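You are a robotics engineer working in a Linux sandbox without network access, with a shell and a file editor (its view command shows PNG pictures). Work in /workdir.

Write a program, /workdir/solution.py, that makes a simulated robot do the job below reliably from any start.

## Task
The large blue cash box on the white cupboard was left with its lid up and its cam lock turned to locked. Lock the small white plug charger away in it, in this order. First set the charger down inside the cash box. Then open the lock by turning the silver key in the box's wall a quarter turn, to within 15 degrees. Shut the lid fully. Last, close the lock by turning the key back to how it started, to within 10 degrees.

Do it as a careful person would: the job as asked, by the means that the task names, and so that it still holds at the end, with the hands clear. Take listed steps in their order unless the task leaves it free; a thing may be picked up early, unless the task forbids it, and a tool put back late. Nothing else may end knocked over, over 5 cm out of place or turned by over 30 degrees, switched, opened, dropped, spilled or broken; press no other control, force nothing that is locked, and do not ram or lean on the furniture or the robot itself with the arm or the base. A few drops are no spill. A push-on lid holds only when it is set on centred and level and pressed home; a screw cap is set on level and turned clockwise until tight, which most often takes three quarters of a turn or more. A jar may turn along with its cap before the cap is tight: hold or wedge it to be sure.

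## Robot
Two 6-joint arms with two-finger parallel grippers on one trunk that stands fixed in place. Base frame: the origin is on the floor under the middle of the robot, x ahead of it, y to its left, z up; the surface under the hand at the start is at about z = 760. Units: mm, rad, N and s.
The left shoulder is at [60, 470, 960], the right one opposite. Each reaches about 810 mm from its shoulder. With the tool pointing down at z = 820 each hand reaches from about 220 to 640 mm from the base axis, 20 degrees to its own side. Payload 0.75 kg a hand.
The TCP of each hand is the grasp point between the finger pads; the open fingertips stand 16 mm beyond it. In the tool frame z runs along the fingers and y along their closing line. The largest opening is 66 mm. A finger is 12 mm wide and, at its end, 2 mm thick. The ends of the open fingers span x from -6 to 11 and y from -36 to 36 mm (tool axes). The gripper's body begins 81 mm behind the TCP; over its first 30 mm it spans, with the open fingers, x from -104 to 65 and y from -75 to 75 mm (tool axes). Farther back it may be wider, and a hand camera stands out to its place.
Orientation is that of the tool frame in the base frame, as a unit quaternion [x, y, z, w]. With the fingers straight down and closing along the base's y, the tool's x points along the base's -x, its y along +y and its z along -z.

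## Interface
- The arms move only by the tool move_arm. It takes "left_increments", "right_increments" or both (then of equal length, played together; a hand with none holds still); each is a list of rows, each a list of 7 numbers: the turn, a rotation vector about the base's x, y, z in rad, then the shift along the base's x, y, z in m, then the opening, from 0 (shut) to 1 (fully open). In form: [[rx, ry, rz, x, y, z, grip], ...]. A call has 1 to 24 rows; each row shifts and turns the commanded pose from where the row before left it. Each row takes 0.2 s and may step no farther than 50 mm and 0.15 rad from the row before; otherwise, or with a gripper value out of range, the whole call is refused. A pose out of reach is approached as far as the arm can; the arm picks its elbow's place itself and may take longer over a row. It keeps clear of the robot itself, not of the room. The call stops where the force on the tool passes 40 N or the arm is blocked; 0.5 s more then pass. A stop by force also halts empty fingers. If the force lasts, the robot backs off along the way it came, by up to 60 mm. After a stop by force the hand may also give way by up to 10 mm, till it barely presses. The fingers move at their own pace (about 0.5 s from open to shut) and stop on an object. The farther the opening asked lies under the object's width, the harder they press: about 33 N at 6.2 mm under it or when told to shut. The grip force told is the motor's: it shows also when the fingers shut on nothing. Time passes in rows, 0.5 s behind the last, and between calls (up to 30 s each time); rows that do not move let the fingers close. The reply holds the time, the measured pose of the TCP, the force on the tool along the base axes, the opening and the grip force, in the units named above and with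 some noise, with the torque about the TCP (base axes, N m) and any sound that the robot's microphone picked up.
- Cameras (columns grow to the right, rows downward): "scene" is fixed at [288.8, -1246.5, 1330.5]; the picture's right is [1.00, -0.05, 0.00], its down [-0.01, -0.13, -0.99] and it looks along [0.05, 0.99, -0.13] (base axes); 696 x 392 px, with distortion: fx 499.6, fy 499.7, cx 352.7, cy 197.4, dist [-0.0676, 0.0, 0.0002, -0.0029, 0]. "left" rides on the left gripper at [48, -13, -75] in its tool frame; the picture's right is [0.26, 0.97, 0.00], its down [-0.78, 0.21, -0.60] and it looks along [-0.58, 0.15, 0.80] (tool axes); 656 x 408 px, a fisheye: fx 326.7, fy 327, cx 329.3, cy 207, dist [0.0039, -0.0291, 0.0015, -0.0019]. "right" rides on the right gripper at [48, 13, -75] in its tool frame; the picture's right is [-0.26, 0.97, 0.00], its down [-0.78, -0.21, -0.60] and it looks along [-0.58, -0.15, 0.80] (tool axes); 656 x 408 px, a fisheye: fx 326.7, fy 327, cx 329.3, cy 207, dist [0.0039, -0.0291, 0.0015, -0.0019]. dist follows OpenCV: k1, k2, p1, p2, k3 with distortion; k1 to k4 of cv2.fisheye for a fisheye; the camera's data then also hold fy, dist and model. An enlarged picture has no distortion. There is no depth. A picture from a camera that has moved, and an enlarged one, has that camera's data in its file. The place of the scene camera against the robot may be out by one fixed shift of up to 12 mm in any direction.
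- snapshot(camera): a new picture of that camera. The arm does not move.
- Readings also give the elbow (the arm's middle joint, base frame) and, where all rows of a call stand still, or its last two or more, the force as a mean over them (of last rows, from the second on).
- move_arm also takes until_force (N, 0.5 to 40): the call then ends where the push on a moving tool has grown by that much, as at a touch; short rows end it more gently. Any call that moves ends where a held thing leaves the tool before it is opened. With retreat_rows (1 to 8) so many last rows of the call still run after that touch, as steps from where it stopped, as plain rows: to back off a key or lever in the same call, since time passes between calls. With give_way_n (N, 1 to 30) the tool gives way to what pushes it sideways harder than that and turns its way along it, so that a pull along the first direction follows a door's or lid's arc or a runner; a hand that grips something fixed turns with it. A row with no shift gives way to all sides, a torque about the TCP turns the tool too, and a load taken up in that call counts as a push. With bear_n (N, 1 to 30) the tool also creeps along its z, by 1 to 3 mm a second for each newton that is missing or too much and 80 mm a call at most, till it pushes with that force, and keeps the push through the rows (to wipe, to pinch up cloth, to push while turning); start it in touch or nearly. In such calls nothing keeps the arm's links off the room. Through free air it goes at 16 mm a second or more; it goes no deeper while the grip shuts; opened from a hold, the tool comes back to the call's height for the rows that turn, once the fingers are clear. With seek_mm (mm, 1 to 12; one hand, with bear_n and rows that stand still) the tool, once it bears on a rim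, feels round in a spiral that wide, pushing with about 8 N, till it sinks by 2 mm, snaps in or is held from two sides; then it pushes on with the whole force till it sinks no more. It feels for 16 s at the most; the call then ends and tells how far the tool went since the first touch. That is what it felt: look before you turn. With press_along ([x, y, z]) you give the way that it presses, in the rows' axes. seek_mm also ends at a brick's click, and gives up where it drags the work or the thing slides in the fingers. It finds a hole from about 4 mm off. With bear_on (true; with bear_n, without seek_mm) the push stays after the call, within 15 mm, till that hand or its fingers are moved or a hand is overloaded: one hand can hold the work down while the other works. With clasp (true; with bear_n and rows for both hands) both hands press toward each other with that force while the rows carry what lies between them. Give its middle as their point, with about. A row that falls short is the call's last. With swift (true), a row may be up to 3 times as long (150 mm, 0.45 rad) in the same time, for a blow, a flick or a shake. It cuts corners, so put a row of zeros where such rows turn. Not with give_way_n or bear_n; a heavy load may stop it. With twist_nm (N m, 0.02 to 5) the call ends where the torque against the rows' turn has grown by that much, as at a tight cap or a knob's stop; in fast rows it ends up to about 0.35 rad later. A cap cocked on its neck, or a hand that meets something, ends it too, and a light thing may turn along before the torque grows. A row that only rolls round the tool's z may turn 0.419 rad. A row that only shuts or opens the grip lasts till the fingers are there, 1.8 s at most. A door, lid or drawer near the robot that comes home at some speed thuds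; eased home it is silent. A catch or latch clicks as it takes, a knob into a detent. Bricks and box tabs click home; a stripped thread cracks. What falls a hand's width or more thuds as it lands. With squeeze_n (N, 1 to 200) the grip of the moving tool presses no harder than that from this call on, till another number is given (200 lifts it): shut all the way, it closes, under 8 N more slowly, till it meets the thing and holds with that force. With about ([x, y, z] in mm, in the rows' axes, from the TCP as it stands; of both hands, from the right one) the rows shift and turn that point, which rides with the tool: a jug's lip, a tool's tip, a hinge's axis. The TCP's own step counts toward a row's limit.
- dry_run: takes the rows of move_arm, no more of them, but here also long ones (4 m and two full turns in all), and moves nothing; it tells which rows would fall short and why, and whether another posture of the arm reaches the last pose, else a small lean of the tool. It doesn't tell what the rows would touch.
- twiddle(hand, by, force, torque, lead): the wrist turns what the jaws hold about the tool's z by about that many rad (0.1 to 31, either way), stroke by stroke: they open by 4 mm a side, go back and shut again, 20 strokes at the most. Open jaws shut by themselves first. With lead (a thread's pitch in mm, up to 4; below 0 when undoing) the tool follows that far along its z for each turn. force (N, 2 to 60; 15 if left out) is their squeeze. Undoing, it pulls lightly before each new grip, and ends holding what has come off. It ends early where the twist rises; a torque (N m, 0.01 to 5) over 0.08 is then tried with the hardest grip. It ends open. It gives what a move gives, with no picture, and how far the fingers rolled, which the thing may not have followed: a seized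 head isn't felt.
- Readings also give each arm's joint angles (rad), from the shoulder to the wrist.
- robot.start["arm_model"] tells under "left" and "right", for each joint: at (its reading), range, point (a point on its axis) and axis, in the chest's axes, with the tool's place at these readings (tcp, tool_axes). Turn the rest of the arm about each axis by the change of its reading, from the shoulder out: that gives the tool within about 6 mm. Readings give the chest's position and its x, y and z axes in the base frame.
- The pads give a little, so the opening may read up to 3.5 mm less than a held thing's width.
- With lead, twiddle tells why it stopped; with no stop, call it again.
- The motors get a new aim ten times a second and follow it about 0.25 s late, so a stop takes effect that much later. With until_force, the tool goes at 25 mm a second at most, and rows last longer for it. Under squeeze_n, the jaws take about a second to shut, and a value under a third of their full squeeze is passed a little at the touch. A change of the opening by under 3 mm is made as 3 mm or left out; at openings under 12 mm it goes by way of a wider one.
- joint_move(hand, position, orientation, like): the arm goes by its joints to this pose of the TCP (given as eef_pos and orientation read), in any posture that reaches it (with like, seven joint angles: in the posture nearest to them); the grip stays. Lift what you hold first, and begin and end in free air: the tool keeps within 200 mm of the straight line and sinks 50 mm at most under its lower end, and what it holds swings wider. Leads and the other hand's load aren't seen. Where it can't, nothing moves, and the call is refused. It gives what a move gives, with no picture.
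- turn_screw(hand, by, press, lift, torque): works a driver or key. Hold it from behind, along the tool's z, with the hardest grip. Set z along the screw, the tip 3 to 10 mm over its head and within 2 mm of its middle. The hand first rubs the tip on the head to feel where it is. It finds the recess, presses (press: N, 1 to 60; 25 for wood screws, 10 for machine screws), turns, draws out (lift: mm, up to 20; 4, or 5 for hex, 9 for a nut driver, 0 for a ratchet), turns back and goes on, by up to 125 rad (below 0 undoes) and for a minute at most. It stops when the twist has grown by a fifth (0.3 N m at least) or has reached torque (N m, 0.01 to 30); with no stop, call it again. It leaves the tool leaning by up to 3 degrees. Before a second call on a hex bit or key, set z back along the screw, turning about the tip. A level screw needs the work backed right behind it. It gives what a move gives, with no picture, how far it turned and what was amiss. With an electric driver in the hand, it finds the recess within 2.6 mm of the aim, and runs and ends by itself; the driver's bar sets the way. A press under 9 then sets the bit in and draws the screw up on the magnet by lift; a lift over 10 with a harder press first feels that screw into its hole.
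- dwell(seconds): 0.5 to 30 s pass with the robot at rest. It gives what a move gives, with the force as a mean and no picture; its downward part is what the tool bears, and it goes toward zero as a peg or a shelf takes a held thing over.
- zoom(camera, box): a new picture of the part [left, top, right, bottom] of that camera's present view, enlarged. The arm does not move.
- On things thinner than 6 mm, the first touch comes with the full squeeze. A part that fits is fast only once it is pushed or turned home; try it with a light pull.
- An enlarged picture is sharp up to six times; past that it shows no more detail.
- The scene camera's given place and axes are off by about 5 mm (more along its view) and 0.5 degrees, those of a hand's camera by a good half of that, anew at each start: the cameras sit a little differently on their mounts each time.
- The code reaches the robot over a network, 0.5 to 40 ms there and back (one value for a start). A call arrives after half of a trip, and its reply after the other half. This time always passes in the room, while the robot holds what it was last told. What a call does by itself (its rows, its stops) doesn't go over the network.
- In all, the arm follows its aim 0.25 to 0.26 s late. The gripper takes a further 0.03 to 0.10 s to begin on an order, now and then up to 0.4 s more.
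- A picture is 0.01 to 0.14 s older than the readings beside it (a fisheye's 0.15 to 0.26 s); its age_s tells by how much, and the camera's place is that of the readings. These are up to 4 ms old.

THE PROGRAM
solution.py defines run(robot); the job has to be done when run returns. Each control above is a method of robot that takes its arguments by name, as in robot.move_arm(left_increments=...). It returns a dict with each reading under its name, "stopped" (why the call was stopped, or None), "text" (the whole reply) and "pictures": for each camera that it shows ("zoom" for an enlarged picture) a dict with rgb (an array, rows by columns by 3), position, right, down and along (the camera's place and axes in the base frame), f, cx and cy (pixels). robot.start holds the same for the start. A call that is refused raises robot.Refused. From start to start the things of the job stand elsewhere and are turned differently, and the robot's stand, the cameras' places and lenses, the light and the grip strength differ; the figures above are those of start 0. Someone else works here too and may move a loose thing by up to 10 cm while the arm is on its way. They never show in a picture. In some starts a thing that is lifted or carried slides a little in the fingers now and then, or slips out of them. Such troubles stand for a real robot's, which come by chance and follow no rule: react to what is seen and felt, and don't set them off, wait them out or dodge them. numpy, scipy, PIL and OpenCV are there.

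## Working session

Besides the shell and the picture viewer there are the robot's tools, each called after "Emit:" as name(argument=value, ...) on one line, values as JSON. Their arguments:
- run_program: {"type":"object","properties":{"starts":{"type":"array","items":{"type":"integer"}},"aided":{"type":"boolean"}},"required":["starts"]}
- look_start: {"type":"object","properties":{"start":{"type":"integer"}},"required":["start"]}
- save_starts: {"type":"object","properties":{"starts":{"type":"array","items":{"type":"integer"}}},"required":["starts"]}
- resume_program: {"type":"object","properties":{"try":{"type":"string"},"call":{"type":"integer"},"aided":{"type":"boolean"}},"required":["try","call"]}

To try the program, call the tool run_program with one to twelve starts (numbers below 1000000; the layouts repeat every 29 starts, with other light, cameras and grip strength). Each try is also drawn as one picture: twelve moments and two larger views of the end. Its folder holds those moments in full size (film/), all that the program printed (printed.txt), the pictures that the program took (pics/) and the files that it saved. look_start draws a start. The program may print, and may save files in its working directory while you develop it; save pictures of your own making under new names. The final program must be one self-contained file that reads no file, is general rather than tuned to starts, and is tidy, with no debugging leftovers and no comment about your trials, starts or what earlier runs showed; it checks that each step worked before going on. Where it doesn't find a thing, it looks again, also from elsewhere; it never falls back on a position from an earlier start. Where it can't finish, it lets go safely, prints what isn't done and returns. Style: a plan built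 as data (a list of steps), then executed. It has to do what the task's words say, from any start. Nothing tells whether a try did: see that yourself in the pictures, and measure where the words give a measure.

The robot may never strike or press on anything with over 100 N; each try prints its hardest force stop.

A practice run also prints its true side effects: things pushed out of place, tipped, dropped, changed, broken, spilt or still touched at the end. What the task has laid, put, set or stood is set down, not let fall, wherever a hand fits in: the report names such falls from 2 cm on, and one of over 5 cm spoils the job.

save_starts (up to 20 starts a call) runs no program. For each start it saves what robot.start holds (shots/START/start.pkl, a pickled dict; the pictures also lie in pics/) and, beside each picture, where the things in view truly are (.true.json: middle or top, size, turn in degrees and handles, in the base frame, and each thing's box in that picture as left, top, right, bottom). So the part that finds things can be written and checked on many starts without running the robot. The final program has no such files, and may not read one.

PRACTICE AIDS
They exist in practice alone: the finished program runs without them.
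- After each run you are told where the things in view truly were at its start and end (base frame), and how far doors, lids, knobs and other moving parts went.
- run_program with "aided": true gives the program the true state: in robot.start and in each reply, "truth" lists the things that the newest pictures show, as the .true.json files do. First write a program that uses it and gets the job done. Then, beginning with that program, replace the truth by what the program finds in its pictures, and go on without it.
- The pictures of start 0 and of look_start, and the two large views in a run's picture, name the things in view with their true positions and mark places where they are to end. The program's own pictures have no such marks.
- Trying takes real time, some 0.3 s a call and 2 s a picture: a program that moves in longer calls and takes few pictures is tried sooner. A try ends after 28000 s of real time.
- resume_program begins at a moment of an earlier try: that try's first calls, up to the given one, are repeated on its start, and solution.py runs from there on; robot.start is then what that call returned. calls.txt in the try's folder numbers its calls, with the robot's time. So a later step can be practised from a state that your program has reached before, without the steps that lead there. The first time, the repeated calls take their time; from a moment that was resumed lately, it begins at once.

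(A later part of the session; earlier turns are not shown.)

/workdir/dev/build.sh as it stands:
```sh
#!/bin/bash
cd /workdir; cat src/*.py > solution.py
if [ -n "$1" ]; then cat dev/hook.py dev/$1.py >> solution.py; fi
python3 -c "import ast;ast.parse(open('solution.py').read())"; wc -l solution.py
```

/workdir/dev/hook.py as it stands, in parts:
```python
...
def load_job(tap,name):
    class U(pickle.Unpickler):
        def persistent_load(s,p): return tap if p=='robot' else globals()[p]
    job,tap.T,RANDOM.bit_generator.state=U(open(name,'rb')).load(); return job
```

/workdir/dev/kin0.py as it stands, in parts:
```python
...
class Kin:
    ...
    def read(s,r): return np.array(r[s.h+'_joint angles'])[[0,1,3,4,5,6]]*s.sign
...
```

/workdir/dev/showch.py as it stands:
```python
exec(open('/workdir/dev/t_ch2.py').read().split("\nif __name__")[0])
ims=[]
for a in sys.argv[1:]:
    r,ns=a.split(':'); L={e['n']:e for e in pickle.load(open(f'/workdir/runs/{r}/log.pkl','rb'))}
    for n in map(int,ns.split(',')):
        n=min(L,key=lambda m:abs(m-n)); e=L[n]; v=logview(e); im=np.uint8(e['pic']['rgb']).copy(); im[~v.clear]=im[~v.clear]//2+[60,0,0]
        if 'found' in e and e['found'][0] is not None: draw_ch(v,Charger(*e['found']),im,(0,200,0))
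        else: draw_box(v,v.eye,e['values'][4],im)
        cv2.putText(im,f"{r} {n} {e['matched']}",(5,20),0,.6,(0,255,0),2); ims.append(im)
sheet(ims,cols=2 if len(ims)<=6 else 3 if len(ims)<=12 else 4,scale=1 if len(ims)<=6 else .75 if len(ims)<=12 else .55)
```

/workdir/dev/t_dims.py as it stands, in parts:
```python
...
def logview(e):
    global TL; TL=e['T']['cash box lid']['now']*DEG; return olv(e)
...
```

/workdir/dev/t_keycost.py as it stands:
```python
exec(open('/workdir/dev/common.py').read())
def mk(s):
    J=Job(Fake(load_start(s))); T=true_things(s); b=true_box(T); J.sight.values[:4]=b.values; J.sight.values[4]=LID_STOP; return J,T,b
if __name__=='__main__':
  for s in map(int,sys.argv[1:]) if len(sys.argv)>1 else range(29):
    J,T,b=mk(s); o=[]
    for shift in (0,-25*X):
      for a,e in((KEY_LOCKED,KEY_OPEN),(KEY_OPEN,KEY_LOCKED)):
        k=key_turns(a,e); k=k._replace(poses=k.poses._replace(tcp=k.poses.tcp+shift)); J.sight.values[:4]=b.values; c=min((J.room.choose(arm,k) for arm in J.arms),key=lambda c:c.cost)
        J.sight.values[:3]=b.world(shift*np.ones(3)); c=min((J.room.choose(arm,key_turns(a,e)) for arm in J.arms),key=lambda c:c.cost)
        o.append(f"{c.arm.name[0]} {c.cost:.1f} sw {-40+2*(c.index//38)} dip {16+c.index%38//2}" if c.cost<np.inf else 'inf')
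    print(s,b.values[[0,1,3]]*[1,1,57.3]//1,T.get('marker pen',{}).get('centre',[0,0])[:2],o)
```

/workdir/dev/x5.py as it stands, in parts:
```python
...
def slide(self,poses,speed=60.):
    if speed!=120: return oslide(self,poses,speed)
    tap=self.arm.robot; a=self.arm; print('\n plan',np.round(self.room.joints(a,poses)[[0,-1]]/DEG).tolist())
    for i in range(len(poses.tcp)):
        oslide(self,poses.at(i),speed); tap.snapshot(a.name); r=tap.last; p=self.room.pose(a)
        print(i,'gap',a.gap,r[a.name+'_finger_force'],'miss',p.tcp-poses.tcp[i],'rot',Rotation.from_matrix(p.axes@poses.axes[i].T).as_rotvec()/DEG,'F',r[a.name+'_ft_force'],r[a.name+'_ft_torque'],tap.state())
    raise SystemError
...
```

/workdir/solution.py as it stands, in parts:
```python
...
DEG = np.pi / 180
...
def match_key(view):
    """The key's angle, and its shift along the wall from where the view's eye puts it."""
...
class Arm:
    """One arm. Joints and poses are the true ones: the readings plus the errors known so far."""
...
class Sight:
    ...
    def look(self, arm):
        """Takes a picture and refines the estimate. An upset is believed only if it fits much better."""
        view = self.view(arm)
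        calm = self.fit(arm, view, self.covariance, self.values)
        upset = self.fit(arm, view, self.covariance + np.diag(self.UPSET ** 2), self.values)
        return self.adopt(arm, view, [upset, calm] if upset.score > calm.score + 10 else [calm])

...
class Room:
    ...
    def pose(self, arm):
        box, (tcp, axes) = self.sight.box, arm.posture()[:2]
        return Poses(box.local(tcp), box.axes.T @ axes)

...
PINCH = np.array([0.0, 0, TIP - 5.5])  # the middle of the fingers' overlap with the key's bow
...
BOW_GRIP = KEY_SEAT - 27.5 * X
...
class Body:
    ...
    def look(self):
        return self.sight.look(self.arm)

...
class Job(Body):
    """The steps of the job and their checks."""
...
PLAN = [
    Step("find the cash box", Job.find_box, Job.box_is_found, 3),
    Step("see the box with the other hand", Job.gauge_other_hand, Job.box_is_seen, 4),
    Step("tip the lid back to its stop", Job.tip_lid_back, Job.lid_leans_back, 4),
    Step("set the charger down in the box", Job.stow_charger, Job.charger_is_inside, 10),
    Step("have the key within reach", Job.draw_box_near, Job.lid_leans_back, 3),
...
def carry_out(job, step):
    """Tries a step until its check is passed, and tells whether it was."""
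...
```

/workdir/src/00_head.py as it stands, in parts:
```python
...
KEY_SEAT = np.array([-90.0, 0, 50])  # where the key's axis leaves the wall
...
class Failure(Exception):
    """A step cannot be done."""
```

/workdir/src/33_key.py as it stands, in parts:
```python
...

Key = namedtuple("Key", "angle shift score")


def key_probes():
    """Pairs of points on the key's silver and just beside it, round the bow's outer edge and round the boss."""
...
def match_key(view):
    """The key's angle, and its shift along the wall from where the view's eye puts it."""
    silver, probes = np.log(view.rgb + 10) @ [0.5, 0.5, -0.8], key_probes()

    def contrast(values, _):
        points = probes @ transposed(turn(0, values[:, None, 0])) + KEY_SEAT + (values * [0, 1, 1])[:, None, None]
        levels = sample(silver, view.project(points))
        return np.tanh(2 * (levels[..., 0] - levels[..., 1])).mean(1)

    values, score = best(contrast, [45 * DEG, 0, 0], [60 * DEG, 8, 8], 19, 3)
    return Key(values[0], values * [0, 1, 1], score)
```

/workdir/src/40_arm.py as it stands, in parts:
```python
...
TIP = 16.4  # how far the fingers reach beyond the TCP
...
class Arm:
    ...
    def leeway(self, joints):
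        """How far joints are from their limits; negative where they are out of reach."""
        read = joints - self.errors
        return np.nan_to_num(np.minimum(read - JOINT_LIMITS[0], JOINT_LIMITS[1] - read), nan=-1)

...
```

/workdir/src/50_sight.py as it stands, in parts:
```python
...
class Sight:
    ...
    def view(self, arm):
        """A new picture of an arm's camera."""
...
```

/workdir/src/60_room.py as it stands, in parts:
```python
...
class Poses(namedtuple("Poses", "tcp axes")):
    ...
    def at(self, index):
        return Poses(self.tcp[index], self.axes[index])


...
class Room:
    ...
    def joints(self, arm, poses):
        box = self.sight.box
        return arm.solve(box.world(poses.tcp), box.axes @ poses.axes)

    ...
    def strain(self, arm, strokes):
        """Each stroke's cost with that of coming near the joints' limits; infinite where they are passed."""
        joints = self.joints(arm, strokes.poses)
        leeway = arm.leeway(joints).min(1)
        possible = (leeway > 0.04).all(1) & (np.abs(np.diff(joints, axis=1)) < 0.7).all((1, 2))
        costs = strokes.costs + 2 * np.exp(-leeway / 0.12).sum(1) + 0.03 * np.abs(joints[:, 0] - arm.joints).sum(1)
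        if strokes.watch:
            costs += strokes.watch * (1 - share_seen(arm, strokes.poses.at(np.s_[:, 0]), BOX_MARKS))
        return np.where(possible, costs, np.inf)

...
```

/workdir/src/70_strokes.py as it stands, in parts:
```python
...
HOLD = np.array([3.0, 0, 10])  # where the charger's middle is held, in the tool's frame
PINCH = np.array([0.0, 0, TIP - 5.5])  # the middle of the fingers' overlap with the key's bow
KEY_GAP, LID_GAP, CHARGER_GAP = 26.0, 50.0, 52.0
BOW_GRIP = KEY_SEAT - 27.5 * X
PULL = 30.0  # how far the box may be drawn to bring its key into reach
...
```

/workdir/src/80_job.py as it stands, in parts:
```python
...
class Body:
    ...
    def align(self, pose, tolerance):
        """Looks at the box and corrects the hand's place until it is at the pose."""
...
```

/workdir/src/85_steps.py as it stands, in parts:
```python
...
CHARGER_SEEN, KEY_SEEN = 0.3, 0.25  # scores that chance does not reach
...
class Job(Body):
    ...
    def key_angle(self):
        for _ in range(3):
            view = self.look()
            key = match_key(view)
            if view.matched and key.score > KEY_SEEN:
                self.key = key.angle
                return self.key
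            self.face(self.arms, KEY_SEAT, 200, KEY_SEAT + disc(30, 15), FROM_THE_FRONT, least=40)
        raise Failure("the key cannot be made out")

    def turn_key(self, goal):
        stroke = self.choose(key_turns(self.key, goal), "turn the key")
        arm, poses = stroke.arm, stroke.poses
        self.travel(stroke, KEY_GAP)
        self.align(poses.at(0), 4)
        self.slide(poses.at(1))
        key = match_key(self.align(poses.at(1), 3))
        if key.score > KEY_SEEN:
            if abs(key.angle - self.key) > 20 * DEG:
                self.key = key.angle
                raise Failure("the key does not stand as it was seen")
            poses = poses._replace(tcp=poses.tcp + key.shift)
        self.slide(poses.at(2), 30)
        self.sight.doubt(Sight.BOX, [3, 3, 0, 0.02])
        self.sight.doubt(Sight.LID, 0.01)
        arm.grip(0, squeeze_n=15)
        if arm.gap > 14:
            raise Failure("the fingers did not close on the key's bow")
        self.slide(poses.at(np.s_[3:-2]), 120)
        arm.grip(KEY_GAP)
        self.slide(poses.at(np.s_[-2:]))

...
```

Emit:
run_program(starts=[10], aided=true)

```text
start 10: the program crashed; ended at 238 s after 120 calls; force stops 0; side effects: cash box key is still touched; picture: runs/022_start10/film.png
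truly, at the start (base frame, mm): plug charger middle [496.0, -147.0, 907.0], turned -82.0 degrees; cash box top [515.0, 195.0, 898.0], turned -167.0 degrees; cash box key middle [490.0, 299.0, 948.0], turned to 0.0 degrees (shut 0.0, open 90.0); cash box lid middle [533.0, 120.0, 1060.0], turned to 85.0 degrees (shut 0.0, open 105.0); cash box middle [513.0, 204.0, 930.0], turned -167.0 degrees
truly, at the end (base frame, mm): plug charger middle [541.0, 207.0, 911.0], turned -170.0 degrees; cash box key middle [498.0, 300.0, 945.0], turned to 90.0 degrees (shut 0.0, open 90.0); cash box lid middle [538.0, 88.0, 1056.0], turned to 105.0 degrees (shut 0.0, open 105.0); cash box middle [518.0, 205.0, 930.0], turned -170.0 degrees; marker pen middle [563.0, -122.0, 904.0], turned -180.0 degrees; order book middle [782.0, -15.0, 901.0], turned -87.0 degrees
truly, parts that move: cash box key turns from 0 (shut) to 90 (open) degrees: 0 at the start, 0 to 90 on the way, 90 at the end; cash box lid turns from 0 (shut) to 105 (open) degrees: 85 at the start, 85 to 105 on the way, 105 at the end; ink pad lid turns from 0 (shut) to 115 (open) degrees: 110 at the start, 110 to 110 on the way, 110 at the end; postal scale tare button slides from 0 (shut) to 2 (open) mm: -0 at the start, -0 to -0 on the way, -0 at the end; packing cupboard door turns from 0 (shut) to 108 (open) degrees: 0 at the start, 0 to 0 on the way, 0 at the end
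.1] F [-6.9, 0.9, 1.0] [-0.06, -0.1, 0.46] [true box [516. 204.] -79.5 lid 105.0 key 38.7]
  STOP call 89 stopped in row 6 (left hand): the held thing left the tool; the commanded pose is now the measured one
open the lock: the left arm was stopped (stopped in row 6 (left hand): the held thing left the tool; the commanded pose is now the measured one)
open the lock: the key does not stand as it was seen
  gap 108 4.1;
 plan [[6.0, 21.0, 108.0, -76.0, 70.0, -8.0], [6.0, 21.0, 108.0, -76.0, 70.0, 48.0]]
0 gap 4.8 16.1 miss [ 0.1 -0.  -0.5] rot [-0.9 -0.1  0.3] F [-10.4, -4.3, 2.4] [0.0, 0.07, 0.62] [true box [518. 204.] -80.1 lid 105.0 key 46.4]
1 gap 5.8 17.3 miss [ 0.   0.2 -0.2] rot [ 0.5  0.1 -0.4] F [5.2, 0.9, -6.6] [-0.1, 0.1, 0.34] [true box [518. 204.] -80.1 lid 105.0 key 57.8]
2 gap 6.0 16.3 miss [ 0.3 -0.4  0.3] rot [-0.2 -0.2  0.1] F [13.8, 0.0, -4.4] [-0.14, 0.18, 0.04] [true box [518. 204.] -80.1 lid 105.0 key 67.9]
3 gap 6.2 17.4 miss [ 0.3 -0.4  0.3] rot [ 0.1 -0.2 -0.1] F [13.2, 0.8, -3.9] [-0.38, 0.18, 0.06] [true box [518. 204.] -80.1 lid 105.0 key 79.7]
4 gap 6.4 16.5 miss [ 0.2 -0.5  0.2] rot [-0.5 -0.2  0.1] F [6.0, -0.9, -3.4] [-0.2, 0.16, 0.35] [true box [518. 204.] -80.1 lid 105.0 key 90.0]
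5 gap 9.4 16.8 miss [ 0.2 -1.   0.5] rot [-0.6 -0.2  0. ] F [5.9, 1.1, -3.0] [-0.45, 0.37, 0.12] [true box [518. 204.] -80.1 lid 105.0 key 90.0]
unmatched [(34, 'stow_ch'), (42, 'stow_ch')]
Traceback (most recent call last):
  File "solution.py", line 1543, in run
    try: final_run(tap)
         ~~~~~~~~~^^^^^
  File "solution.py", line 1457, in run
    if not carry_out(job, step):
           ~~~~~~~~~^^^^^^^^^^^
  File "solution.py", line 1522, in carry
    tap.tag=step.action.__name__; dump_job(job,tap,f'job_{tap.tag}_{tap.n}.pkl'); r=oc(job,step)
                                                                                    ~~^^^^^^^^^^
  File "solution.py", line 1443, in carry_out
    step.action(job)
    ~~~~~~~~~~~^^^^^
  File "solution.py", line 1410, in open_lock
    self.turn_key(KEY_OPEN)
    ~~~~~~~~~~~~~^^^^^^^^^^
  File "solution.py", line 1405, in turn_key
    self.slide(poses.at(np.s_[3:-2]), 120)
    ~~~~~~~~~~^^^^^^^^^^^^^^^^^^^^^^^^^^^^
  File "solution.py", line 1552, in slide
    raise SystemError
SystemError
```

```bash
cd /workdir && cut -c1-220 runs/022_start10/printed.txt | head -50; ls runs/022_start10/*.pkl
```

```text
  ch 19l r200 s0.18 [-295.  104.    2.] 95;  ch 22r r200 s0.41 [ 2. -2. -0.] 3;  ch 24r r100 s0.57 [ 2. -3. -0.] 1;
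 move r 0.5+6.7 lean 24 tilt 0 skew 0;  tr 26 s0.52 d2;  tr 28 s0.53 d2;  gap 30 35.0;
 move l 2.4+1.2 lean 36 tilt 0 skew 0;  tr 42? s0.18 d13;set the charger down in the box: the charger is not where it was seen
  ch 48r r200 s0.42 [ 5. -1. -0.] -7;  ch 50r r100 s0.46 [ 4. -0. -0.] -4;
 move l 5.6+1.6 lean 48 tilt 20 skew 10;  tr 56 s0.46 d2;  tr 58 s0.45 d2;  gap 60 38.9;  tr 71 s0.66 d10;  gap 80 2.1;
 plan [[4.0, 15.0, 111.0, -71.0, 65.0, -45.0], [4.0, 15.0, 111.0, -71.0, 65.0, 43.0]]
0 gap 3.9 17.6 miss [-0.1 -1.2 -3.5] rot [-1.1  0.   0.4] F [9.3, -4.1, -9.3] [0.13, 0.0, 0.6] [true box [512. 204.] -76.6 lid 105.0 key 6.6]
1 gap 5.5 17.5 miss [-1.4  1.2 -2.1] rot [-0.1  0.2  0.4] F [3.1, 0.5, -12.0] [-0.26, 0.29, -0.03] [true box [512. 206.] -77.5 lid 105.0 key 21.3]
2 gap 6.9 16.3 miss [-0.4  1.8  2.5] rot [ 0.8 -0.2  0.2] F [8.0, 0.5, -9.3] [0.17, 0.01, 0.44] [true box [514. 204.] -78.3 lid 105.0 key 37.9]
3 gap 6.2 18.0 miss [-0.7  0.5  2.6] rot [ 0.5 -0.2 -0.1] F [-6.9, 0.9, 1.0] [-0.06, -0.1, 0.46] [true box [516. 204.] -79.5 lid 105.0 key 38.7]
  STOP call 89 stopped in row 6 (left hand): the held thing left the tool; the commanded pose is now the measured one
open the lock: the left arm was stopped (stopped in row 6 (left hand): the held thing left the tool; the commanded pose is now the measured one)
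open the lock: the key does not stand as it was seen
  gap 108 4.1;
 plan [[6.0, 21.0, 108.0, -76.0, 70.0, -8.0], [6.0, 21.0, 108.0, -76.0, 70.0, 48.0]]
0 gap 4.8 16.1 miss [ 0.1 -0.  -0.5] rot [-0.9 -0.1  0.3] F [-10.4, -4.3, 2.4] [0.0, 0.07, 0.62] [true box [518. 204.] -80.1 lid 105.0 key 46.4]
1 gap 5.8 17.3 miss [ 0.   0.2 -0.2] rot [ 0.5  0.1 -0.4] F [5.2, 0.9, -6.6] [-0.1, 0.1, 0.34] [true box [518. 204.] -80.1 lid 105.0 key 57.8]
2 gap 6.0 16.3 miss [ 0.3 -0.4  0.3] rot [-0.2 -0.2  0.1] F [13.8, 0.0, -4.4] [-0.14, 0.18, 0.04] [true box [518. 204.] -80.1 lid 105.0 key 67.9]
3 gap 6.2 17.4 miss [ 0.3 -0.4  0.3] rot [ 0.1 -0.2 -0.1] F [13.2, 0.8, -3.9] [-0.38, 0.18, 0.06] [true box [518. 204.] -80.1 lid 105.0 key 79.7]
4 gap 6.4 16.5 miss [ 0.2 -0.5  0.2] rot [-0.5 -0.2  0.1] F [6.0, -0.9, -3.4] [-0.2, 0.16, 0.35] [true box [518. 204.] -80.1 lid 105.0 key 90.0]
5 gap 9.4 16.8 miss [ 0.2 -1.   0.5] rot [-0.6 -0.2  0. ] F [5.9, 1.1, -3.0] [-0.45, 0.37, 0.12] [true box [518. 204.] -80.1 lid 105.0 key 90.0]
unmatched [(34, 'stow_ch'), (42, 'stow_ch')]
Traceback (most recent call last):
  File "solution.py", line 1543, in run
    try: final_run(tap)
         ~~~~~~~~~^^^^^
  File "solution.py", line 1457, in run
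    if not carry_out(job, step):
           ~~~~~~~~~^^^^^^^^^^^
  File "solution.py", line 1522, in carry
    tap.tag=step.action.__name__; dump_job(job,tap,f'job_{tap.tag}_{tap.n}.pkl'); r=oc(job,step)
                                                                                    ~~^^^^^^^^^^
  File "solution.py", line 1443, in carry_out
    step.action(job)
    ~~~~~~~~~~~^^^^^
  File "solution.py", line 1410, in open_lock
    self.turn_key(KEY_OPEN)
    ~~~~~~~~~~~~~^^^^^^^^^^
  File "solution.py", line 1405, in turn_key
    self.slide(poses.at(np.s_[3:-2]), 120)
    ~~~~~~~~~~^^^^^^^^^^^^^^^^^^^^^^^^^^^^
  File "solution.py", line 1552, in slide
    raise SystemError
SystemError
runs/022_start10/job_draw_box_near_71.pkl
runs/022_start10/job_find_box_1.pkl
runs/022_start10/job_gauge_other_hand_5.pkl
runs/022_start10/job_open_lock_72.pkl
runs/022_start10/job_stow_charger_17.pkl
runs/022_start10/job_tip_lid_back_8.pkl
runs/022_start10/log.pkl
```

```bash
cd /workdir && cat > dev/res.sh <<'E'
#!/bin/bash
# res.sh RUN step_n [extra files]
cd /workdir; cat src/*.py dev/hook.py dev/x3.py > solution.py
cat >> solution.py <<EOF
def final_run(tap):
    job=load_job(tap,'/workdir/runs/$1/job_$2.pkl'); names=[s.action.__name__ for s in PLAN]
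    for step in PLAN[names.index('$2'.rsplit('_',1)[0]):]:
        if not carry_out(job,step) or step.action.__name__==LAST: return
LAST=None
EOF
shift; shift; for f in "$@"; do cat dev/$f.py >> solution.py; done
python3 -c "import ast;ast.parse(open('solution.py').read())"
E
chmod +x dev/res.sh
cat > dev/p_key.py <<'E'
LAST='open_lock'
og0=Arm.grip
def grip0(a,o,**k):
    if o==0:
        J=JOB[0]; b=J.room.pose(a); v=J.look(); p=J.room.pose(a); key=match_key(v)
        print('\n pinch by readings',b.tcp+b.axes@PINCH-BOW_GRIP,'by look',p.tcp+p.axes@PINCH-BOW_GRIP,v.matched,'key',round(key.angle/DEG),key.shift,round(key.score,2),a.robot.n)
    og0(a,o,**k)
Arm.grip=grip0
JOB=[]; otk=Job.turn_key
def tk(self,g): JOB[:]=[self]; otk(self,g)
Job.turn_key=tk
PLAN[:]=[s._replace(tries=2) for s in PLAN]
E
dev/res.sh 022_start10 open_lock_72 p_key; sed -n 70,73p runs/022_start10/calls.txt
```

```text
70 177.7 s move_arm
71 177.7 s snapshot
72 179.2 s snapshot
73 183.3 s move_arm
```

Emit:
resume_program(try="022_start10", call=72, aided=true)

```text
start 10: the program ran to its end; ended at 223 s after 30 calls; force stops 0; side effects: none; picture: runs/023_start10/film.png
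truly, at the start (base frame, mm): plug charger middle [496.0, -147.0, 907.0], turned -82.0 degrees; cash box top [515.0, 195.0, 898.0], turned -167.0 degrees; cash box key middle [490.0, 299.0, 948.0], turned to 0.0 degrees (shut 0.0, open 90.0); cash box lid middle [533.0, 120.0, 1060.0], turned to 85.0 degrees (shut 0.0, open 105.0); cash box middle [513.0, 204.0, 930.0], turned -167.0 degrees
truly, at the end (base frame, mm): plug charger middle [539.0, 210.0, 911.0], turned -169.0 degrees; cash box key middle [493.0, 302.0, 945.0], turned to 90.0 degrees (shut 0.0, open 90.0); cash box lid middle [540.0, 91.0, 1056.0], turned to 105.0 degrees (shut 0.0, open 105.0); cash box middle [516.0, 207.0, 930.0], turned -168.0 degrees
truly, parts that move: cash box key turns from 0 (shut) to 90 (open) degrees: 0 at the start, 0 to 90 on the way, 90 at the end; cash box lid turns from 0 (shut) to 105 (open) degrees: 85 at the start, 85 to 105 on the way, 105 at the end; ink pad lid turns from 0 (shut) to 115 (open) degrees: 110 at the start, 110 to 110 on the way, 110 at the end; packing cupboard door turns from 0 (shut) to 108 (open) degrees: 0 at the start, 0 to 0 on the way, 0 at the end

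 pinch by readings [ 0.9 -3.8  4.5] by look [ 1.4 -3.1  6.2] True key -1 [-0.  -2.2  9.3] 0.37 9
  gap 10 2.1;open the lock: the check was not passed

 pinch by readings [ 2.   0.8 -0.7] by look [ 2.2 -0.7 -0.1] True key 78 [ 0.   0.2 -0. ] 0.54 25
  gap 26 5.8;open_lock True n 30 t 222 key 90 lid 104.8 [true box [516. 205.] -78.3 lid 105.0 key 90.0]
unmatched []
```

```bash
cd /workdir && export OMP_NUM_THREADS=1 OPENBLAS_NUM_THREADS=1 && head -c 1500 dev/t_ch2.py; cat > dev/t_key3.py <<'E'
exec(open('/workdir/dev/t_ch2.py').read().split("\nif __name__")[0])
for r in sorted(sum((glob.glob(f'/workdir/runs/{g}/log.pkl') for g in sys.argv[1:]),[])):
    o=[]
    for e in pickle.load(open(r,'rb')):
        if e['tag'] in('open_lock','close_lock') and np.linalg.norm(e['eye'][0]-KEY_SEAT)<190:
            v=logview(e); k=match_key(v); o.append(f"{e['n']}:{k.angle/DEG-e['T']['cash box key']['now']:.0f}({k.shift[1]:.0f},{k.shift[2]:.0f}){k.score:.2f}")
    print(r[14:-8],*o)
E
python3 dev/t_key3.py '02[1-3]*'
```

```text
exec(open('/workdir/dev/show.py').read().split("if __name__")[0])
def truth_ch(e):
    c=e['T'].get('plug charger'); tb=Place(e['tb']); ax=turn(2,c['yaw']*DEG-tb.yaw)
    return Charger(tb.local(np.array(c['centre'],float))*[1,1,0]+[0,0,12]-8.5*ax[:,0],ax,1)
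def draw_ch(v,c,im,col):
    b=corners((-CHARGER_SIZE/2,CHARGER_SIZE/2))@c.axes.T+c.centre
    for a,bb in [*b[BLOCK_EDGES],*(PRONGS@c.axes.T+c.centre)]:
        cv2.line(im,*[tuple(np.int32(np.clip(p,-2000,2000)*16).tolist()) for p in v.project(np.array([a,bb]))],col,1,cv2.LINE_AA,4)
    return im
def views(pat='01[5-9]_*',tags=('box','survey')):
    for f in sorted(glob.glob(f'/workdir/runs/{pat}/log.pkl')):
        for e in pickle.load(open(f,'rb')):
            if e['tag'] in tags and e['tb'] is not None and 'plug charger' in e['T']: yield f[14:-8],e
if __name__=='__main__':
    ims=[]
    for name,e in views(tags=('survey',)):
        v=logview(e); c=truth_ch(e); p=v.project(c.centre)
        if not v.shows(p[None])[0]: continue
        im=np.uint8(e['pic']['rgb']); 
        im=cv2.resize(cv2.getRectSubPix(im,(110,110),tuple(map(float,p))),None,fx=1.45,fy=1.45,interpolation=cv2.INTER_CUBIC); cv2.putText(im,f"{name[9:]} {e['n']}",(5,15),0,.45,(255,0,0),1); ims.append(im)
    print(len(ims)); sheet(ims,cols=8,scale=1)
021_start10 60:1(-2,-0)0.64 62:-2(-2,8)0.60 71:3(-2,0)0.68 73:3(-2,-0)0.67 75:-4(-2,8)0.58 84:2(-2,0)0.63 86:3(-1,0)0.66 88:-2(-2,8)0.62 97:2(-1,0)0.62 99:2(-1,1)0.67 101:-5(-1,9)0.58 110:2(-1,0)0.63 112:-3(-1,9)0.58
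021_start12 40:1(-1,0)0.52 42:1(-1,0)0.55 44:1(-1,-0)0.55 51:-0(1,1)0.61 68:-0(-1,1)0.48 70:-0(-2,0)0.60 72:-1(-1,-0)0.67 79:1(-2,0)0.59
021_start19 63:1(-0,0)0.46 65:-0(-0,-0)0.48 67:2(-0,-0)0.55 74:-0(-2,0)0.62 91:-1(-0,1)0.62 93:-1(-0,0)0.58 95:2(-2,1)0.54 97:-2(1,0)0.66 104:1(1,0)0.57
021_start22 44:0(-1,1)0.47 46:1(-1,1)0.48 48:2(-2,0)0.48 55:-0(0,1)0.62 77:-1(0,1)0.60 79:0(-0,1)0.54 81:-1(-0,1)0.62 83:-2(0,1)0.62 90:1(0,0)0.60
021_start3 47:-0(-0,0)0.50 49:0(-0,1)0.48 51:1(-1,0)0.50 58:-1(-2,0)0.61 74:0(-0,1)0.61 76:-0(0,0)0.60 78:1(-0,0)0.61 85:-0(0,0)0.59
021_start8 78:-1(-0,0)0.51 80:-1(-0,0)0.52 82:-1(-0,0)0.54 89:-0(0,1)0.63 108:1(-0,1)0.46 110:0(-0,1)0.67 112:1(-1,1)0.66 114:0(0,1)0.67 116:0(0,1)0.69 123:0(1,0)0.43
022_start10 74:2(-2,-0)0.61 76:3(-2,-0)0.65 78:-1(-2,8)0.59 95:-0(1,-0)0.59 97:1(1,-0)0.62 99:-0(1,-0)0.52 104:1(0,-0)0.68 106:0(-0,0)0.68
023_start10 3:3(-3,0)0.64 5:2(-2,-0)0.63 7:-1(-2,8)0.57 9:-1(-2,9)0.37 15:0(4,-0)0.58 19:-0(2,-0)0.57 21:0(2,-0)0.56 23:-0(2,-0)0.55 25:-1(0,-0)0.54 30:-0(1,1)0.54
```

```bash
cd /workdir && export OMP_NUM_THREADS=1 OPENBLAS_NUM_THREADS=1 && cat > dev/sub.py <<'E'
def sub(p,a,b):
    p='/workdir/'+p; s=open(p).read(); assert s.count(a)==1,(p,s.count(a),a); open(p,'w').write(s.replace(a,b))
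E
python3 - <<'E'
exec(open('dev/sub.py').read())
sub('src/33_key.py','Key = namedtuple("Key", "angle shift score")\n\n\n','')
sub('src/33_key.py','''"""The key's angle, and its shift along the wall from where the view's eye puts it."""''','''"""The key's angle and how plainly it is seen, allowing for a small shift along the wall."""''')
sub('src/33_key.py','''[60 * DEG, 8, 8], 19, 3)
    return Key(values[0], values * [0, 1, 1], score)''','''[60 * DEG, 4, 4], 19, 3)
    return values[0], score''')
sub('src/85_steps.py','''            key = match_key(view)
            if view.matched and key.score > KEY_SEEN:
                self.key = key.angle
                return self.key
''','''            angle, score = match_key(view)
            if view.matched and score > KEY_SEEN:
                self.key = angle
                return angle
''')
sub('src/85_steps.py','''        key = match_key(self.align(poses.at(1), 3))
        if key.score > KEY_SEEN:
            if abs(key.angle - self.key) > 20 * DEG:
                self.key = key.angle
                raise Failure("the key does not stand as it was seen")
            poses = poses._replace(tcp=poses.tcp + key.shift)
        self.slide(poses.at(2), 30)
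''','''        angle, score = match_key(self.align(poses.at(1), 3))
        if score > KEY_SEEN and abs(angle - self.key) > 20 * DEG:
            self.key = angle
            raise Failure("the key does not stand as it was seen")
        self.slide(poses.at(2), 30)
        self.look()
        self.slide(poses.at(2), 30)
''')
sub('src/85_steps.py','if arm.gap > 14:','if arm.gap > 18:')
sub('src/70_strokes.py','PINCH = np.array([0.0, 0, TIP - 5.5])','PINCH = np.array([0.0, 0, TIP - 7.5])')
sub('src/70_strokes.py','BOW_GRIP = KEY_SEAT - 27.5 * X','BOW_GRIP = KEY_SEAT - 25.5 * X')
sub('src/70_strokes.py','KEY_GAP, LID_GAP, CHARGER_GAP = 26.0','KEY_GAP, LID_GAP, CHARGER_GAP = 28.0')
E
python3 dev/t_keycost.py 2 6 7 8 9 10 12 22 23 25 28; python3 dev/showch.py 021_start19:26,30,32,41,47,49
```

```text
2 [523. 258.  75.] [0, 0] ['r 2.2 sw 0 dip 21', 'r 2.2 sw 0 dip 21', 'r 2.0 sw 2 dip 21', 'r 2.0 sw 2 dip 21']
6 [495. 267.  70.] [0, 0] ['r 2.2 sw 2 dip 21', 'r 2.1 sw 6 dip 21', 'r 2.2 sw 4 dip 21', 'r 2.1 sw 6 dip 21']
7 [548. 274.  60.] [0, 0] ['l 2.3 sw -6 dip 21', 'l 2.3 sw -6 dip 22', 'l 2.5 sw -8 dip 21', 'r 2.4 sw 12 dip 21']
8 [625. 234.  72.] [0, 0] ['l 8.5 sw -36 dip 21', 'l 8.4 sw -36 dip 21', 'r 2.9 sw -6 dip 20', 'r 2.9 sw -6 dip 21']
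9 [609. 203. -67.] [0, 0] ['l 3.1 sw 2 dip 29', 'l 3.1 sw 2 dip 29', 'l 3.1 sw 2 dip 29', 'l 3.1 sw 2 dip 29']
10 [512. 202. -77.] [0, 0] ['l 3.1 sw 2 dip 29', 'l 3.1 sw 2 dip 29', 'l 3.1 sw 2 dip 29', 'l 3.1 sw 2 dip 29']
12 [559. 257. -26.] [0, 0] ['l 2.7 sw 14 dip 21', 'l 2.5 sw 18 dip 22', 'l 2.8 sw 14 dip 21', 'l 2.5 sw 18 dip 22']
22 [477. 275. -17.] [0, 0] ['l 2.3 sw 6 dip 21', 'l 2.2 sw 10 dip 22', 'l 2.6 sw 12 dip 20', 'l 2.3 sw 14 dip 21']
23 [533. 195. -34.] [0, 0] ['l 2.8 sw 16 dip 21', 'l 2.6 sw 18 dip 22', 'l 2.9 sw 16 dip 21', 'l 2.7 sw 18 dip 22']
25 [500. 232.  64.] [0, 0] ['r 2.4 sw 8 dip 21', 'r 2.2 sw 12 dip 21', 'r 2.4 sw 8 dip 21', 'r 2.2 sw 10 dip 21']
28 [601. 229.  54.] [0, 0] ['l 2.7 sw -12 dip 21', 'r 2.7 sw 12 dip 21', 'r 2.8 sw 12 dip 21', 'r 2.4 sw 14 dip 21']
```

View /workdir/dev/p.png

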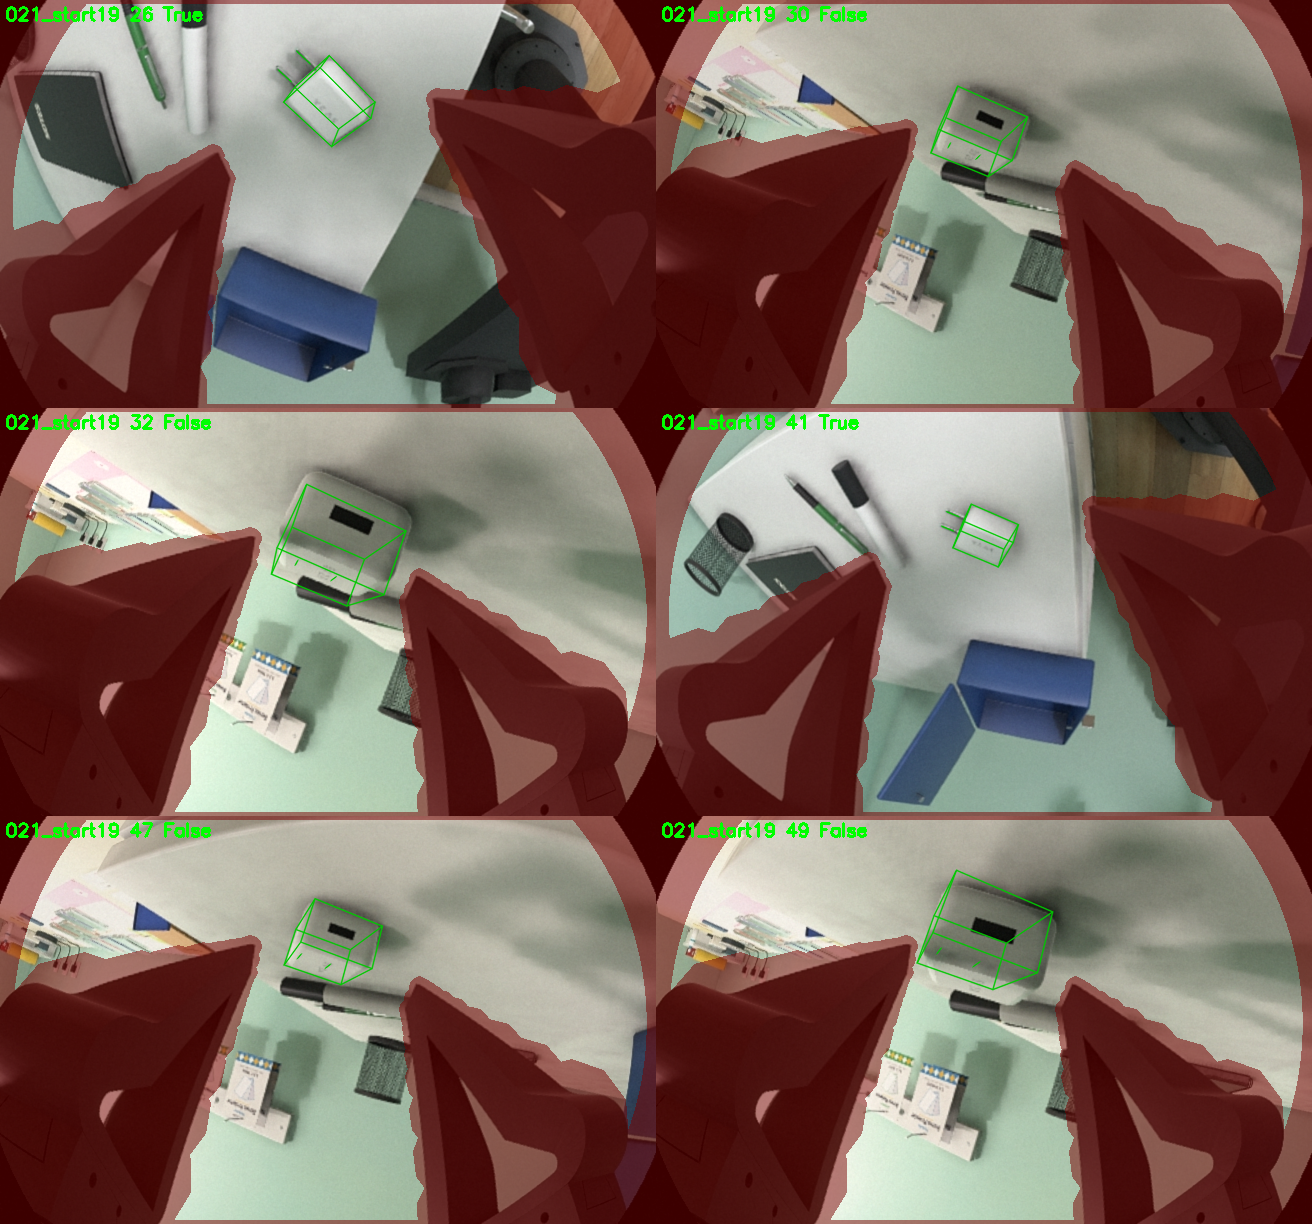

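View /workdir/runs/021_start19/film.png

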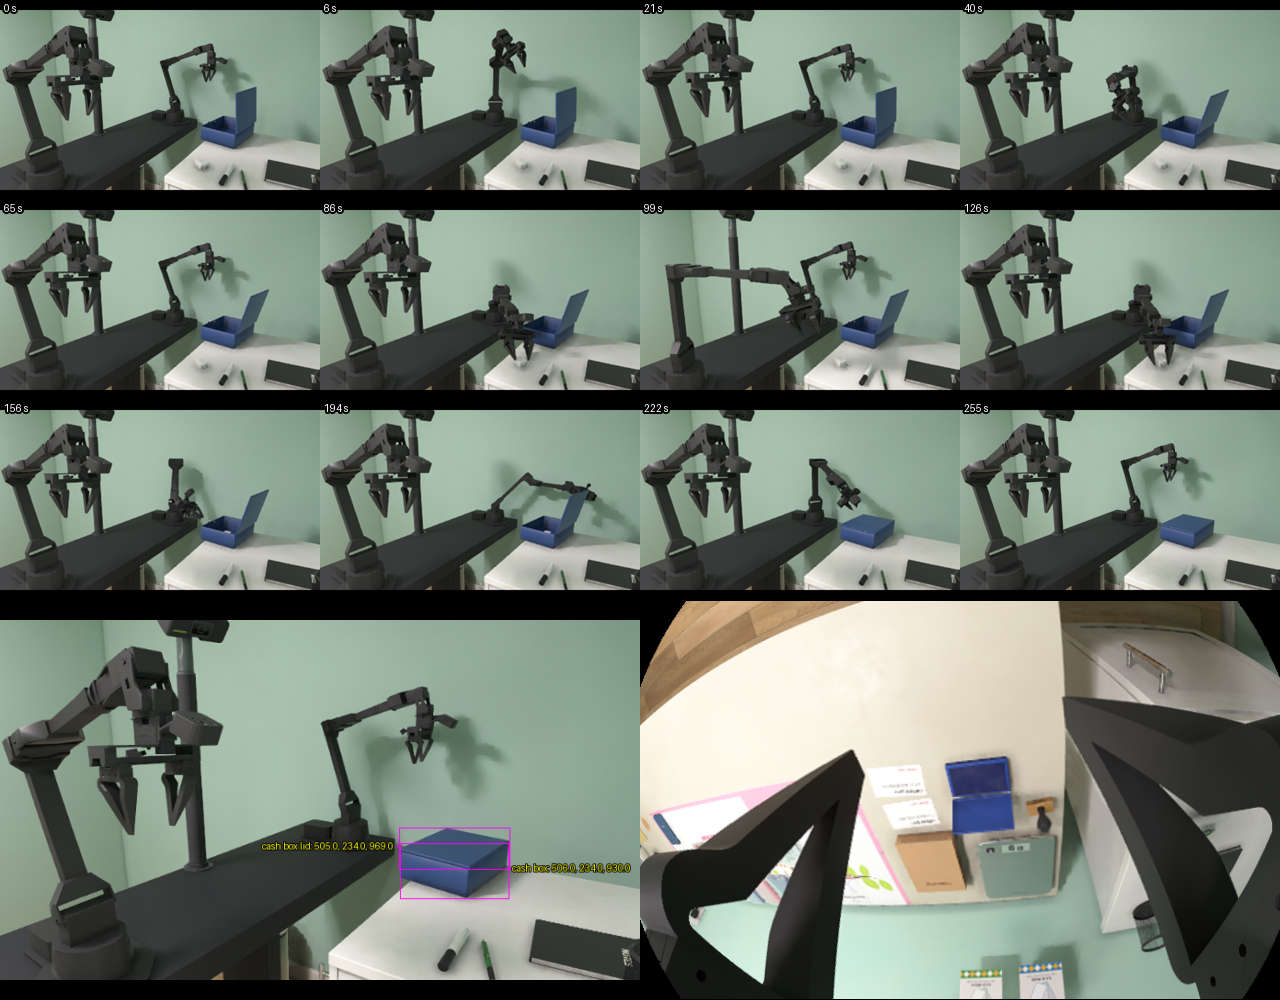

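```bash
cd /workdir && cat > solution.py <<'E'
def run(robot):
    print(robot.start['text'][:1500])
E
```

```text
(no output)
```

Emit:
resume_program(try="021_start19", call=35)

```text
start 19: the program ran to its end; ended at 84 s after 0 calls; force stops 1, the hardest at 40 N; side effects: charger is still touched; picture: runs/024_start19/film.png
truly, at the start (base frame, mm): plug charger middle [518.0, -124.0, 907.0], turned -36.0 degrees; cash box key middle [412.0, 248.0, 948.0], turned to -0.0 degrees (shut 0.0, open 90.0); cash box lid middle [594.0, 219.0, 1060.0], turned to 85.0 degrees (shut 0.0, open 105.0); cash box middle [509.0, 232.0, 930.0], turned -99.0 degrees
truly, at the end (base frame, mm): plug charger middle [509.0, -117.0, 926.0], turned -35.0 degrees; cash box key middle [412.0, 248.0, 948.0], turned to 0.0 degrees (shut 0.0, open 90.0); cash box lid middle [626.0, 213.0, 1056.0], turned to 105.0 degrees (shut 0.0, open 105.0); marker pen middle [613.0, -122.0, 904.0], turned 180.0 degrees; marker cap middle [613.0, -175.0, 904.0], turned -180.0 degrees; pen middle [672.0, -140.0, 900.0], turned -70.0 degrees; order book middle [832.0, -15.0, 901.0], turned -87.0 degrees; cash box middle [509.0, 232.0, 930.0], turned -99.0 degrees; rubber stamp middle [660.0, -400.0, 796.0], turned -82.0 degrees; pen pot middle [902.0, -150.0, 944.0], turned -90.0 degrees; ink pad lid middle [633.0, -510.0, 805.0], turned to 110.0 degrees (shut 0.0, open 115.0); ink pad middle [579.0, -510.0, 767.0], turned -90.0 degrees
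truly, parts that move: cash box key turns from 0 (shut) to 90 (open) degrees: -0 at the start, -0 to -0 on the way, 0 at the end; cash box lid turns from 0 (shut) to 105 (open) degrees: 85 at the start, 85 to 105 on the way, 105 at the end; ink pad lid turns from 0 (shut) to 115 (open) degrees: 110 at the start, 110 to 110 on the way, 110 at the end
clock: 83.7
left_eef_pos: [509.0, -113.0, 932.4]
left_orientation: [0.271, 0.87, -0.206, 0.356]
left_ft_force: [-20.4, 27.5, -3.3]
left_ft_torque: [-0.24, -0.27, -0.02]
left_finger_gap: 37.0
left_finger_force: 33.1
left_joint angles: [0.937, 1.021, 0.0, 0.557, -0.124, 0.724, 0.387]
left_elbow: [229.9, 239.0, 1066.0]
right_eef_pos: [294.7, -471.8, 1166.1]
right_orientation: [0.006, 1.0, -0.006, 0.011]
right_ft_force: [-0.8, -1.4, -0.7]
right_ft_torque: [0.08, 0.1, 0.06]
right_finger_gap: 66.0
right_finger_force: 0.1
right_joint angles: [0.002, -0.365, 0.0, 1.581, -0.012, 1.902, 0.007]
right_elbow: [9.0, -470.0, 1262.1]
left joints allow a turn about the tool's z of: [3.316, -2.618]
chest position: [-0.0, 0.0, 960.0]
chest axes: [[1.0, 0.0, 0.0], [0.0, 1.0, 0.0], [0.0, 0.0, 1.0]]
stops so far: 1, the hardest at 40 N
stopped in row 9 (left hand): the force on the tool passed its limit at 40 N (the readings are from after the stop); the commanded pose is now the measured one
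```

```bash
cd /workdir && export OMP_NUM_THREADS=1 OPENBLAS_NUM_THREADS=1 && python3 - <<'E'
import pickle,glob
for r in sorted(glob.glob('runs/0[12]*/log.pkl')):
    try: L=pickle.load(open(r,'rb'))
    except Exception as e: continue
    o=[f"{e['n']}{e['hand'][0]}{e.get('tag','')[:4]}:{e['read'][2]:.2f}" for e in L if 'read' in e and e['read'][2]<.8]
    if o: print(r[5:-8],*o)
E
grep -l "passed its limit" runs/*/printed.txt
```

```text
012_start0 7lsurv:0.80
015_start8 8ltip:0.73 10ltip:0.73 12ltip:0.70 16ltip:0.70 29lkey1:0.48 31lkey1:0.53 33lkey1:0.52 35lkey1:0.57 37lkey1:0.55 39lkey1:0.56
016_start10 15lsurv:0.52
016_start28 28lkey1:0.76 30lkey1:0.73 41lkey1:0.75 58lkey2:0.77 60lkey2:0.73 62lkey2:0.78 64lkey2:0.78 66lkey2:0.79 75lkey2:0.72
016_start37 23rsurv:0.77 31rkey1:0.79 58lkey2:0.62 60lkey2:0.56 62lkey2:0.56
016_start6 17lsurv:0.61
016_start7 27lkey1:0.77 29lkey1:0.80
016_start8 8ltip:0.74 10ltip:0.76 12ltip:0.69 16ltip:0.70 31rkey1:0.77
017_start0 22lstow:0.76 26lstow:0.41 28lstow:0.69 36lstow:0.60 39lstow:0.77 41lstow:0.79
017_start1 25lstow:0.66 27lstow:0.70 33lstow:0.69 39lstow:0.74 40ldraw:0.74
017_start10 35rstow:0.54 37rstow:0.70 72lstow:0.73
017_start8 41lstow:0.68 49rstow:0.70 68rstow:0.55 79rstow:0.77 87rstow:0.74 98rstow:0.65 109rstow:0.74 120rstow:0.69 131rstow:0.71 145rstow:0.70 156rstow:0.77
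018_start10 50rstow:0.67 52rstow:0.74
018_start14 22lstow:0.68 26lstow:0.52 28lstow:0.77 35lstow:0.77 39lstow:0.70 41lstow:0.75
018_start3 32lstow:0.60
018_start4 26lstow:0.71
018_start5 20lstow:0.76
018_start8 30rstow:0.59 45lstow:0.70
019_start12 36lstow:0.79 57lstow:0.78
019_start18 21lstow:0.66 23lstow:0.76 26lstow:0.76 28lstow:0.73
019_start19 20lstow:0.69 22lstow:0.77 26lstow:0.74 63lshut:0.63 65lshut:0.64 67lshut:0.64 69lshut:0.62
019_start22 19lstow:0.62 21lstow:0.64 23lstow:0.51 25lstow:0.55 71rshut:0.76
019_start27 27lstow:0.71 29lstow:0.72 63lshut:0.80
019_start8 30rstow:0.73 38rstow:0.70 47lstow:0.64 49lstow:0.58 65lopen:0.55 67lopen:0.54 69lopen:0.58 77lopen:0.64 79lopen:0.63 81lopen:0.63 83lopen:0.64 85lopen:0.67 88lopen:0.74 90lopen:0.65 92lopen:0.46 94lopen:0.46 96lopen:0.47 98lopen:0.52 100lopen:0.44 102lopen:0.50 104lopen:0.42 108lopen:0.78 110lopen:0.75 112lopen:0.63 114lopen:0.61 116lopen:0.63 118lopen:0.58 120lopen:0.65 122lopen:0.62 127lopen:0.70 129lopen:0.67 131lopen:0.56 133lopen:0.59 135lopen:0.58
021_start10 35rstow:0.77 45lstow:0.78
021_start12 21lstow:0.68 30lstow:0.79
021_start19 32lstow:0.72
021_start22 22lstow:0.70 24lstow:0.58 26lstow:0.58 28lstow:0.59 68rshut:0.75
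021_start3 33lstow:0.77
021_start8 31rstow:0.66 38rstow:0.60 47lstow:0.72 52lstow:0.79 82ropen:0.77
022_start10 34rstow:0.76 58lstow:0.70
runs/021_start19/printed.txt
runs/024_start19/printed.txt
```

```bash
cd /workdir && export OMP_NUM_THREADS=1 OPENBLAS_NUM_THREADS=1 && python3 - <<'E'
exec(open('dev/sub.py').read())
sub('src/60_room.py','''        """Each stroke's cost with that of coming near the joints' limits; infinite where they are passed."""
''','''        """Each stroke's cost with that of coming near the joints' limits; infinite where they are passed.

        A straight elbow costs more, as its friction then reads as a great force on the tool.
        """
''')
sub('src/60_room.py','''        costs = strokes.costs + 2 * np.exp(-leeway / 0.12).sum(1) + 0.03 * np.abs(joints[:, 0] - arm.joints).sum(1)
''','''        costs = strokes.costs + 2 * np.exp(-leeway / 0.12).sum(1) + 6 * np.exp(-leeway[:, 2] / 0.18)
        costs += 0.03 * np.abs(joints[:, 0] - arm.joints).sum(1)
''')
E
python3 dev/t_keycost.py 2 7 8 28; time python3 dev/t_plan8.py "[(s,k) for s in range(29) for k in range(3)]"; dev/build.sh x3
```

```text
2 [523. 258.  75.] [0, 0] ['r 2.5 sw -2 dip 21', 'r 2.5 sw -2 dip 21', 'r 2.1 sw 0 dip 21', 'r 2.1 sw 0 dip 21']
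7 [548. 274.  60.] [0, 0] ['l 2.5 sw -8 dip 21', 'l 2.5 sw -8 dip 21', 'l 2.8 sw -10 dip 21', 'r 2.6 sw 12 dip 21']
8 [625. 234.  72.] [0, 0] ['l 9.4 sw -38 dip 21', 'l 9.3 sw -38 dip 21', 'r 3.8 sw -8 dip 20', 'r 3.7 sw -10 dip 20']
28 [601. 229.  54.] [0, 0] ['l 3.1 sw -14 dip 21', 'l 3.1 sw -14 dip 21', 'r 2.9 sw 12 dip 21', 'r 2.6 sw 14 dip 21']
ok 86 87 hops [ 0 58 28] time 8
18 1 [613.  43.] -73.0 no hand can x 0
1545 solution.py
real	2m26.552s
user	4m46.201s
sys	0m2.179s
```

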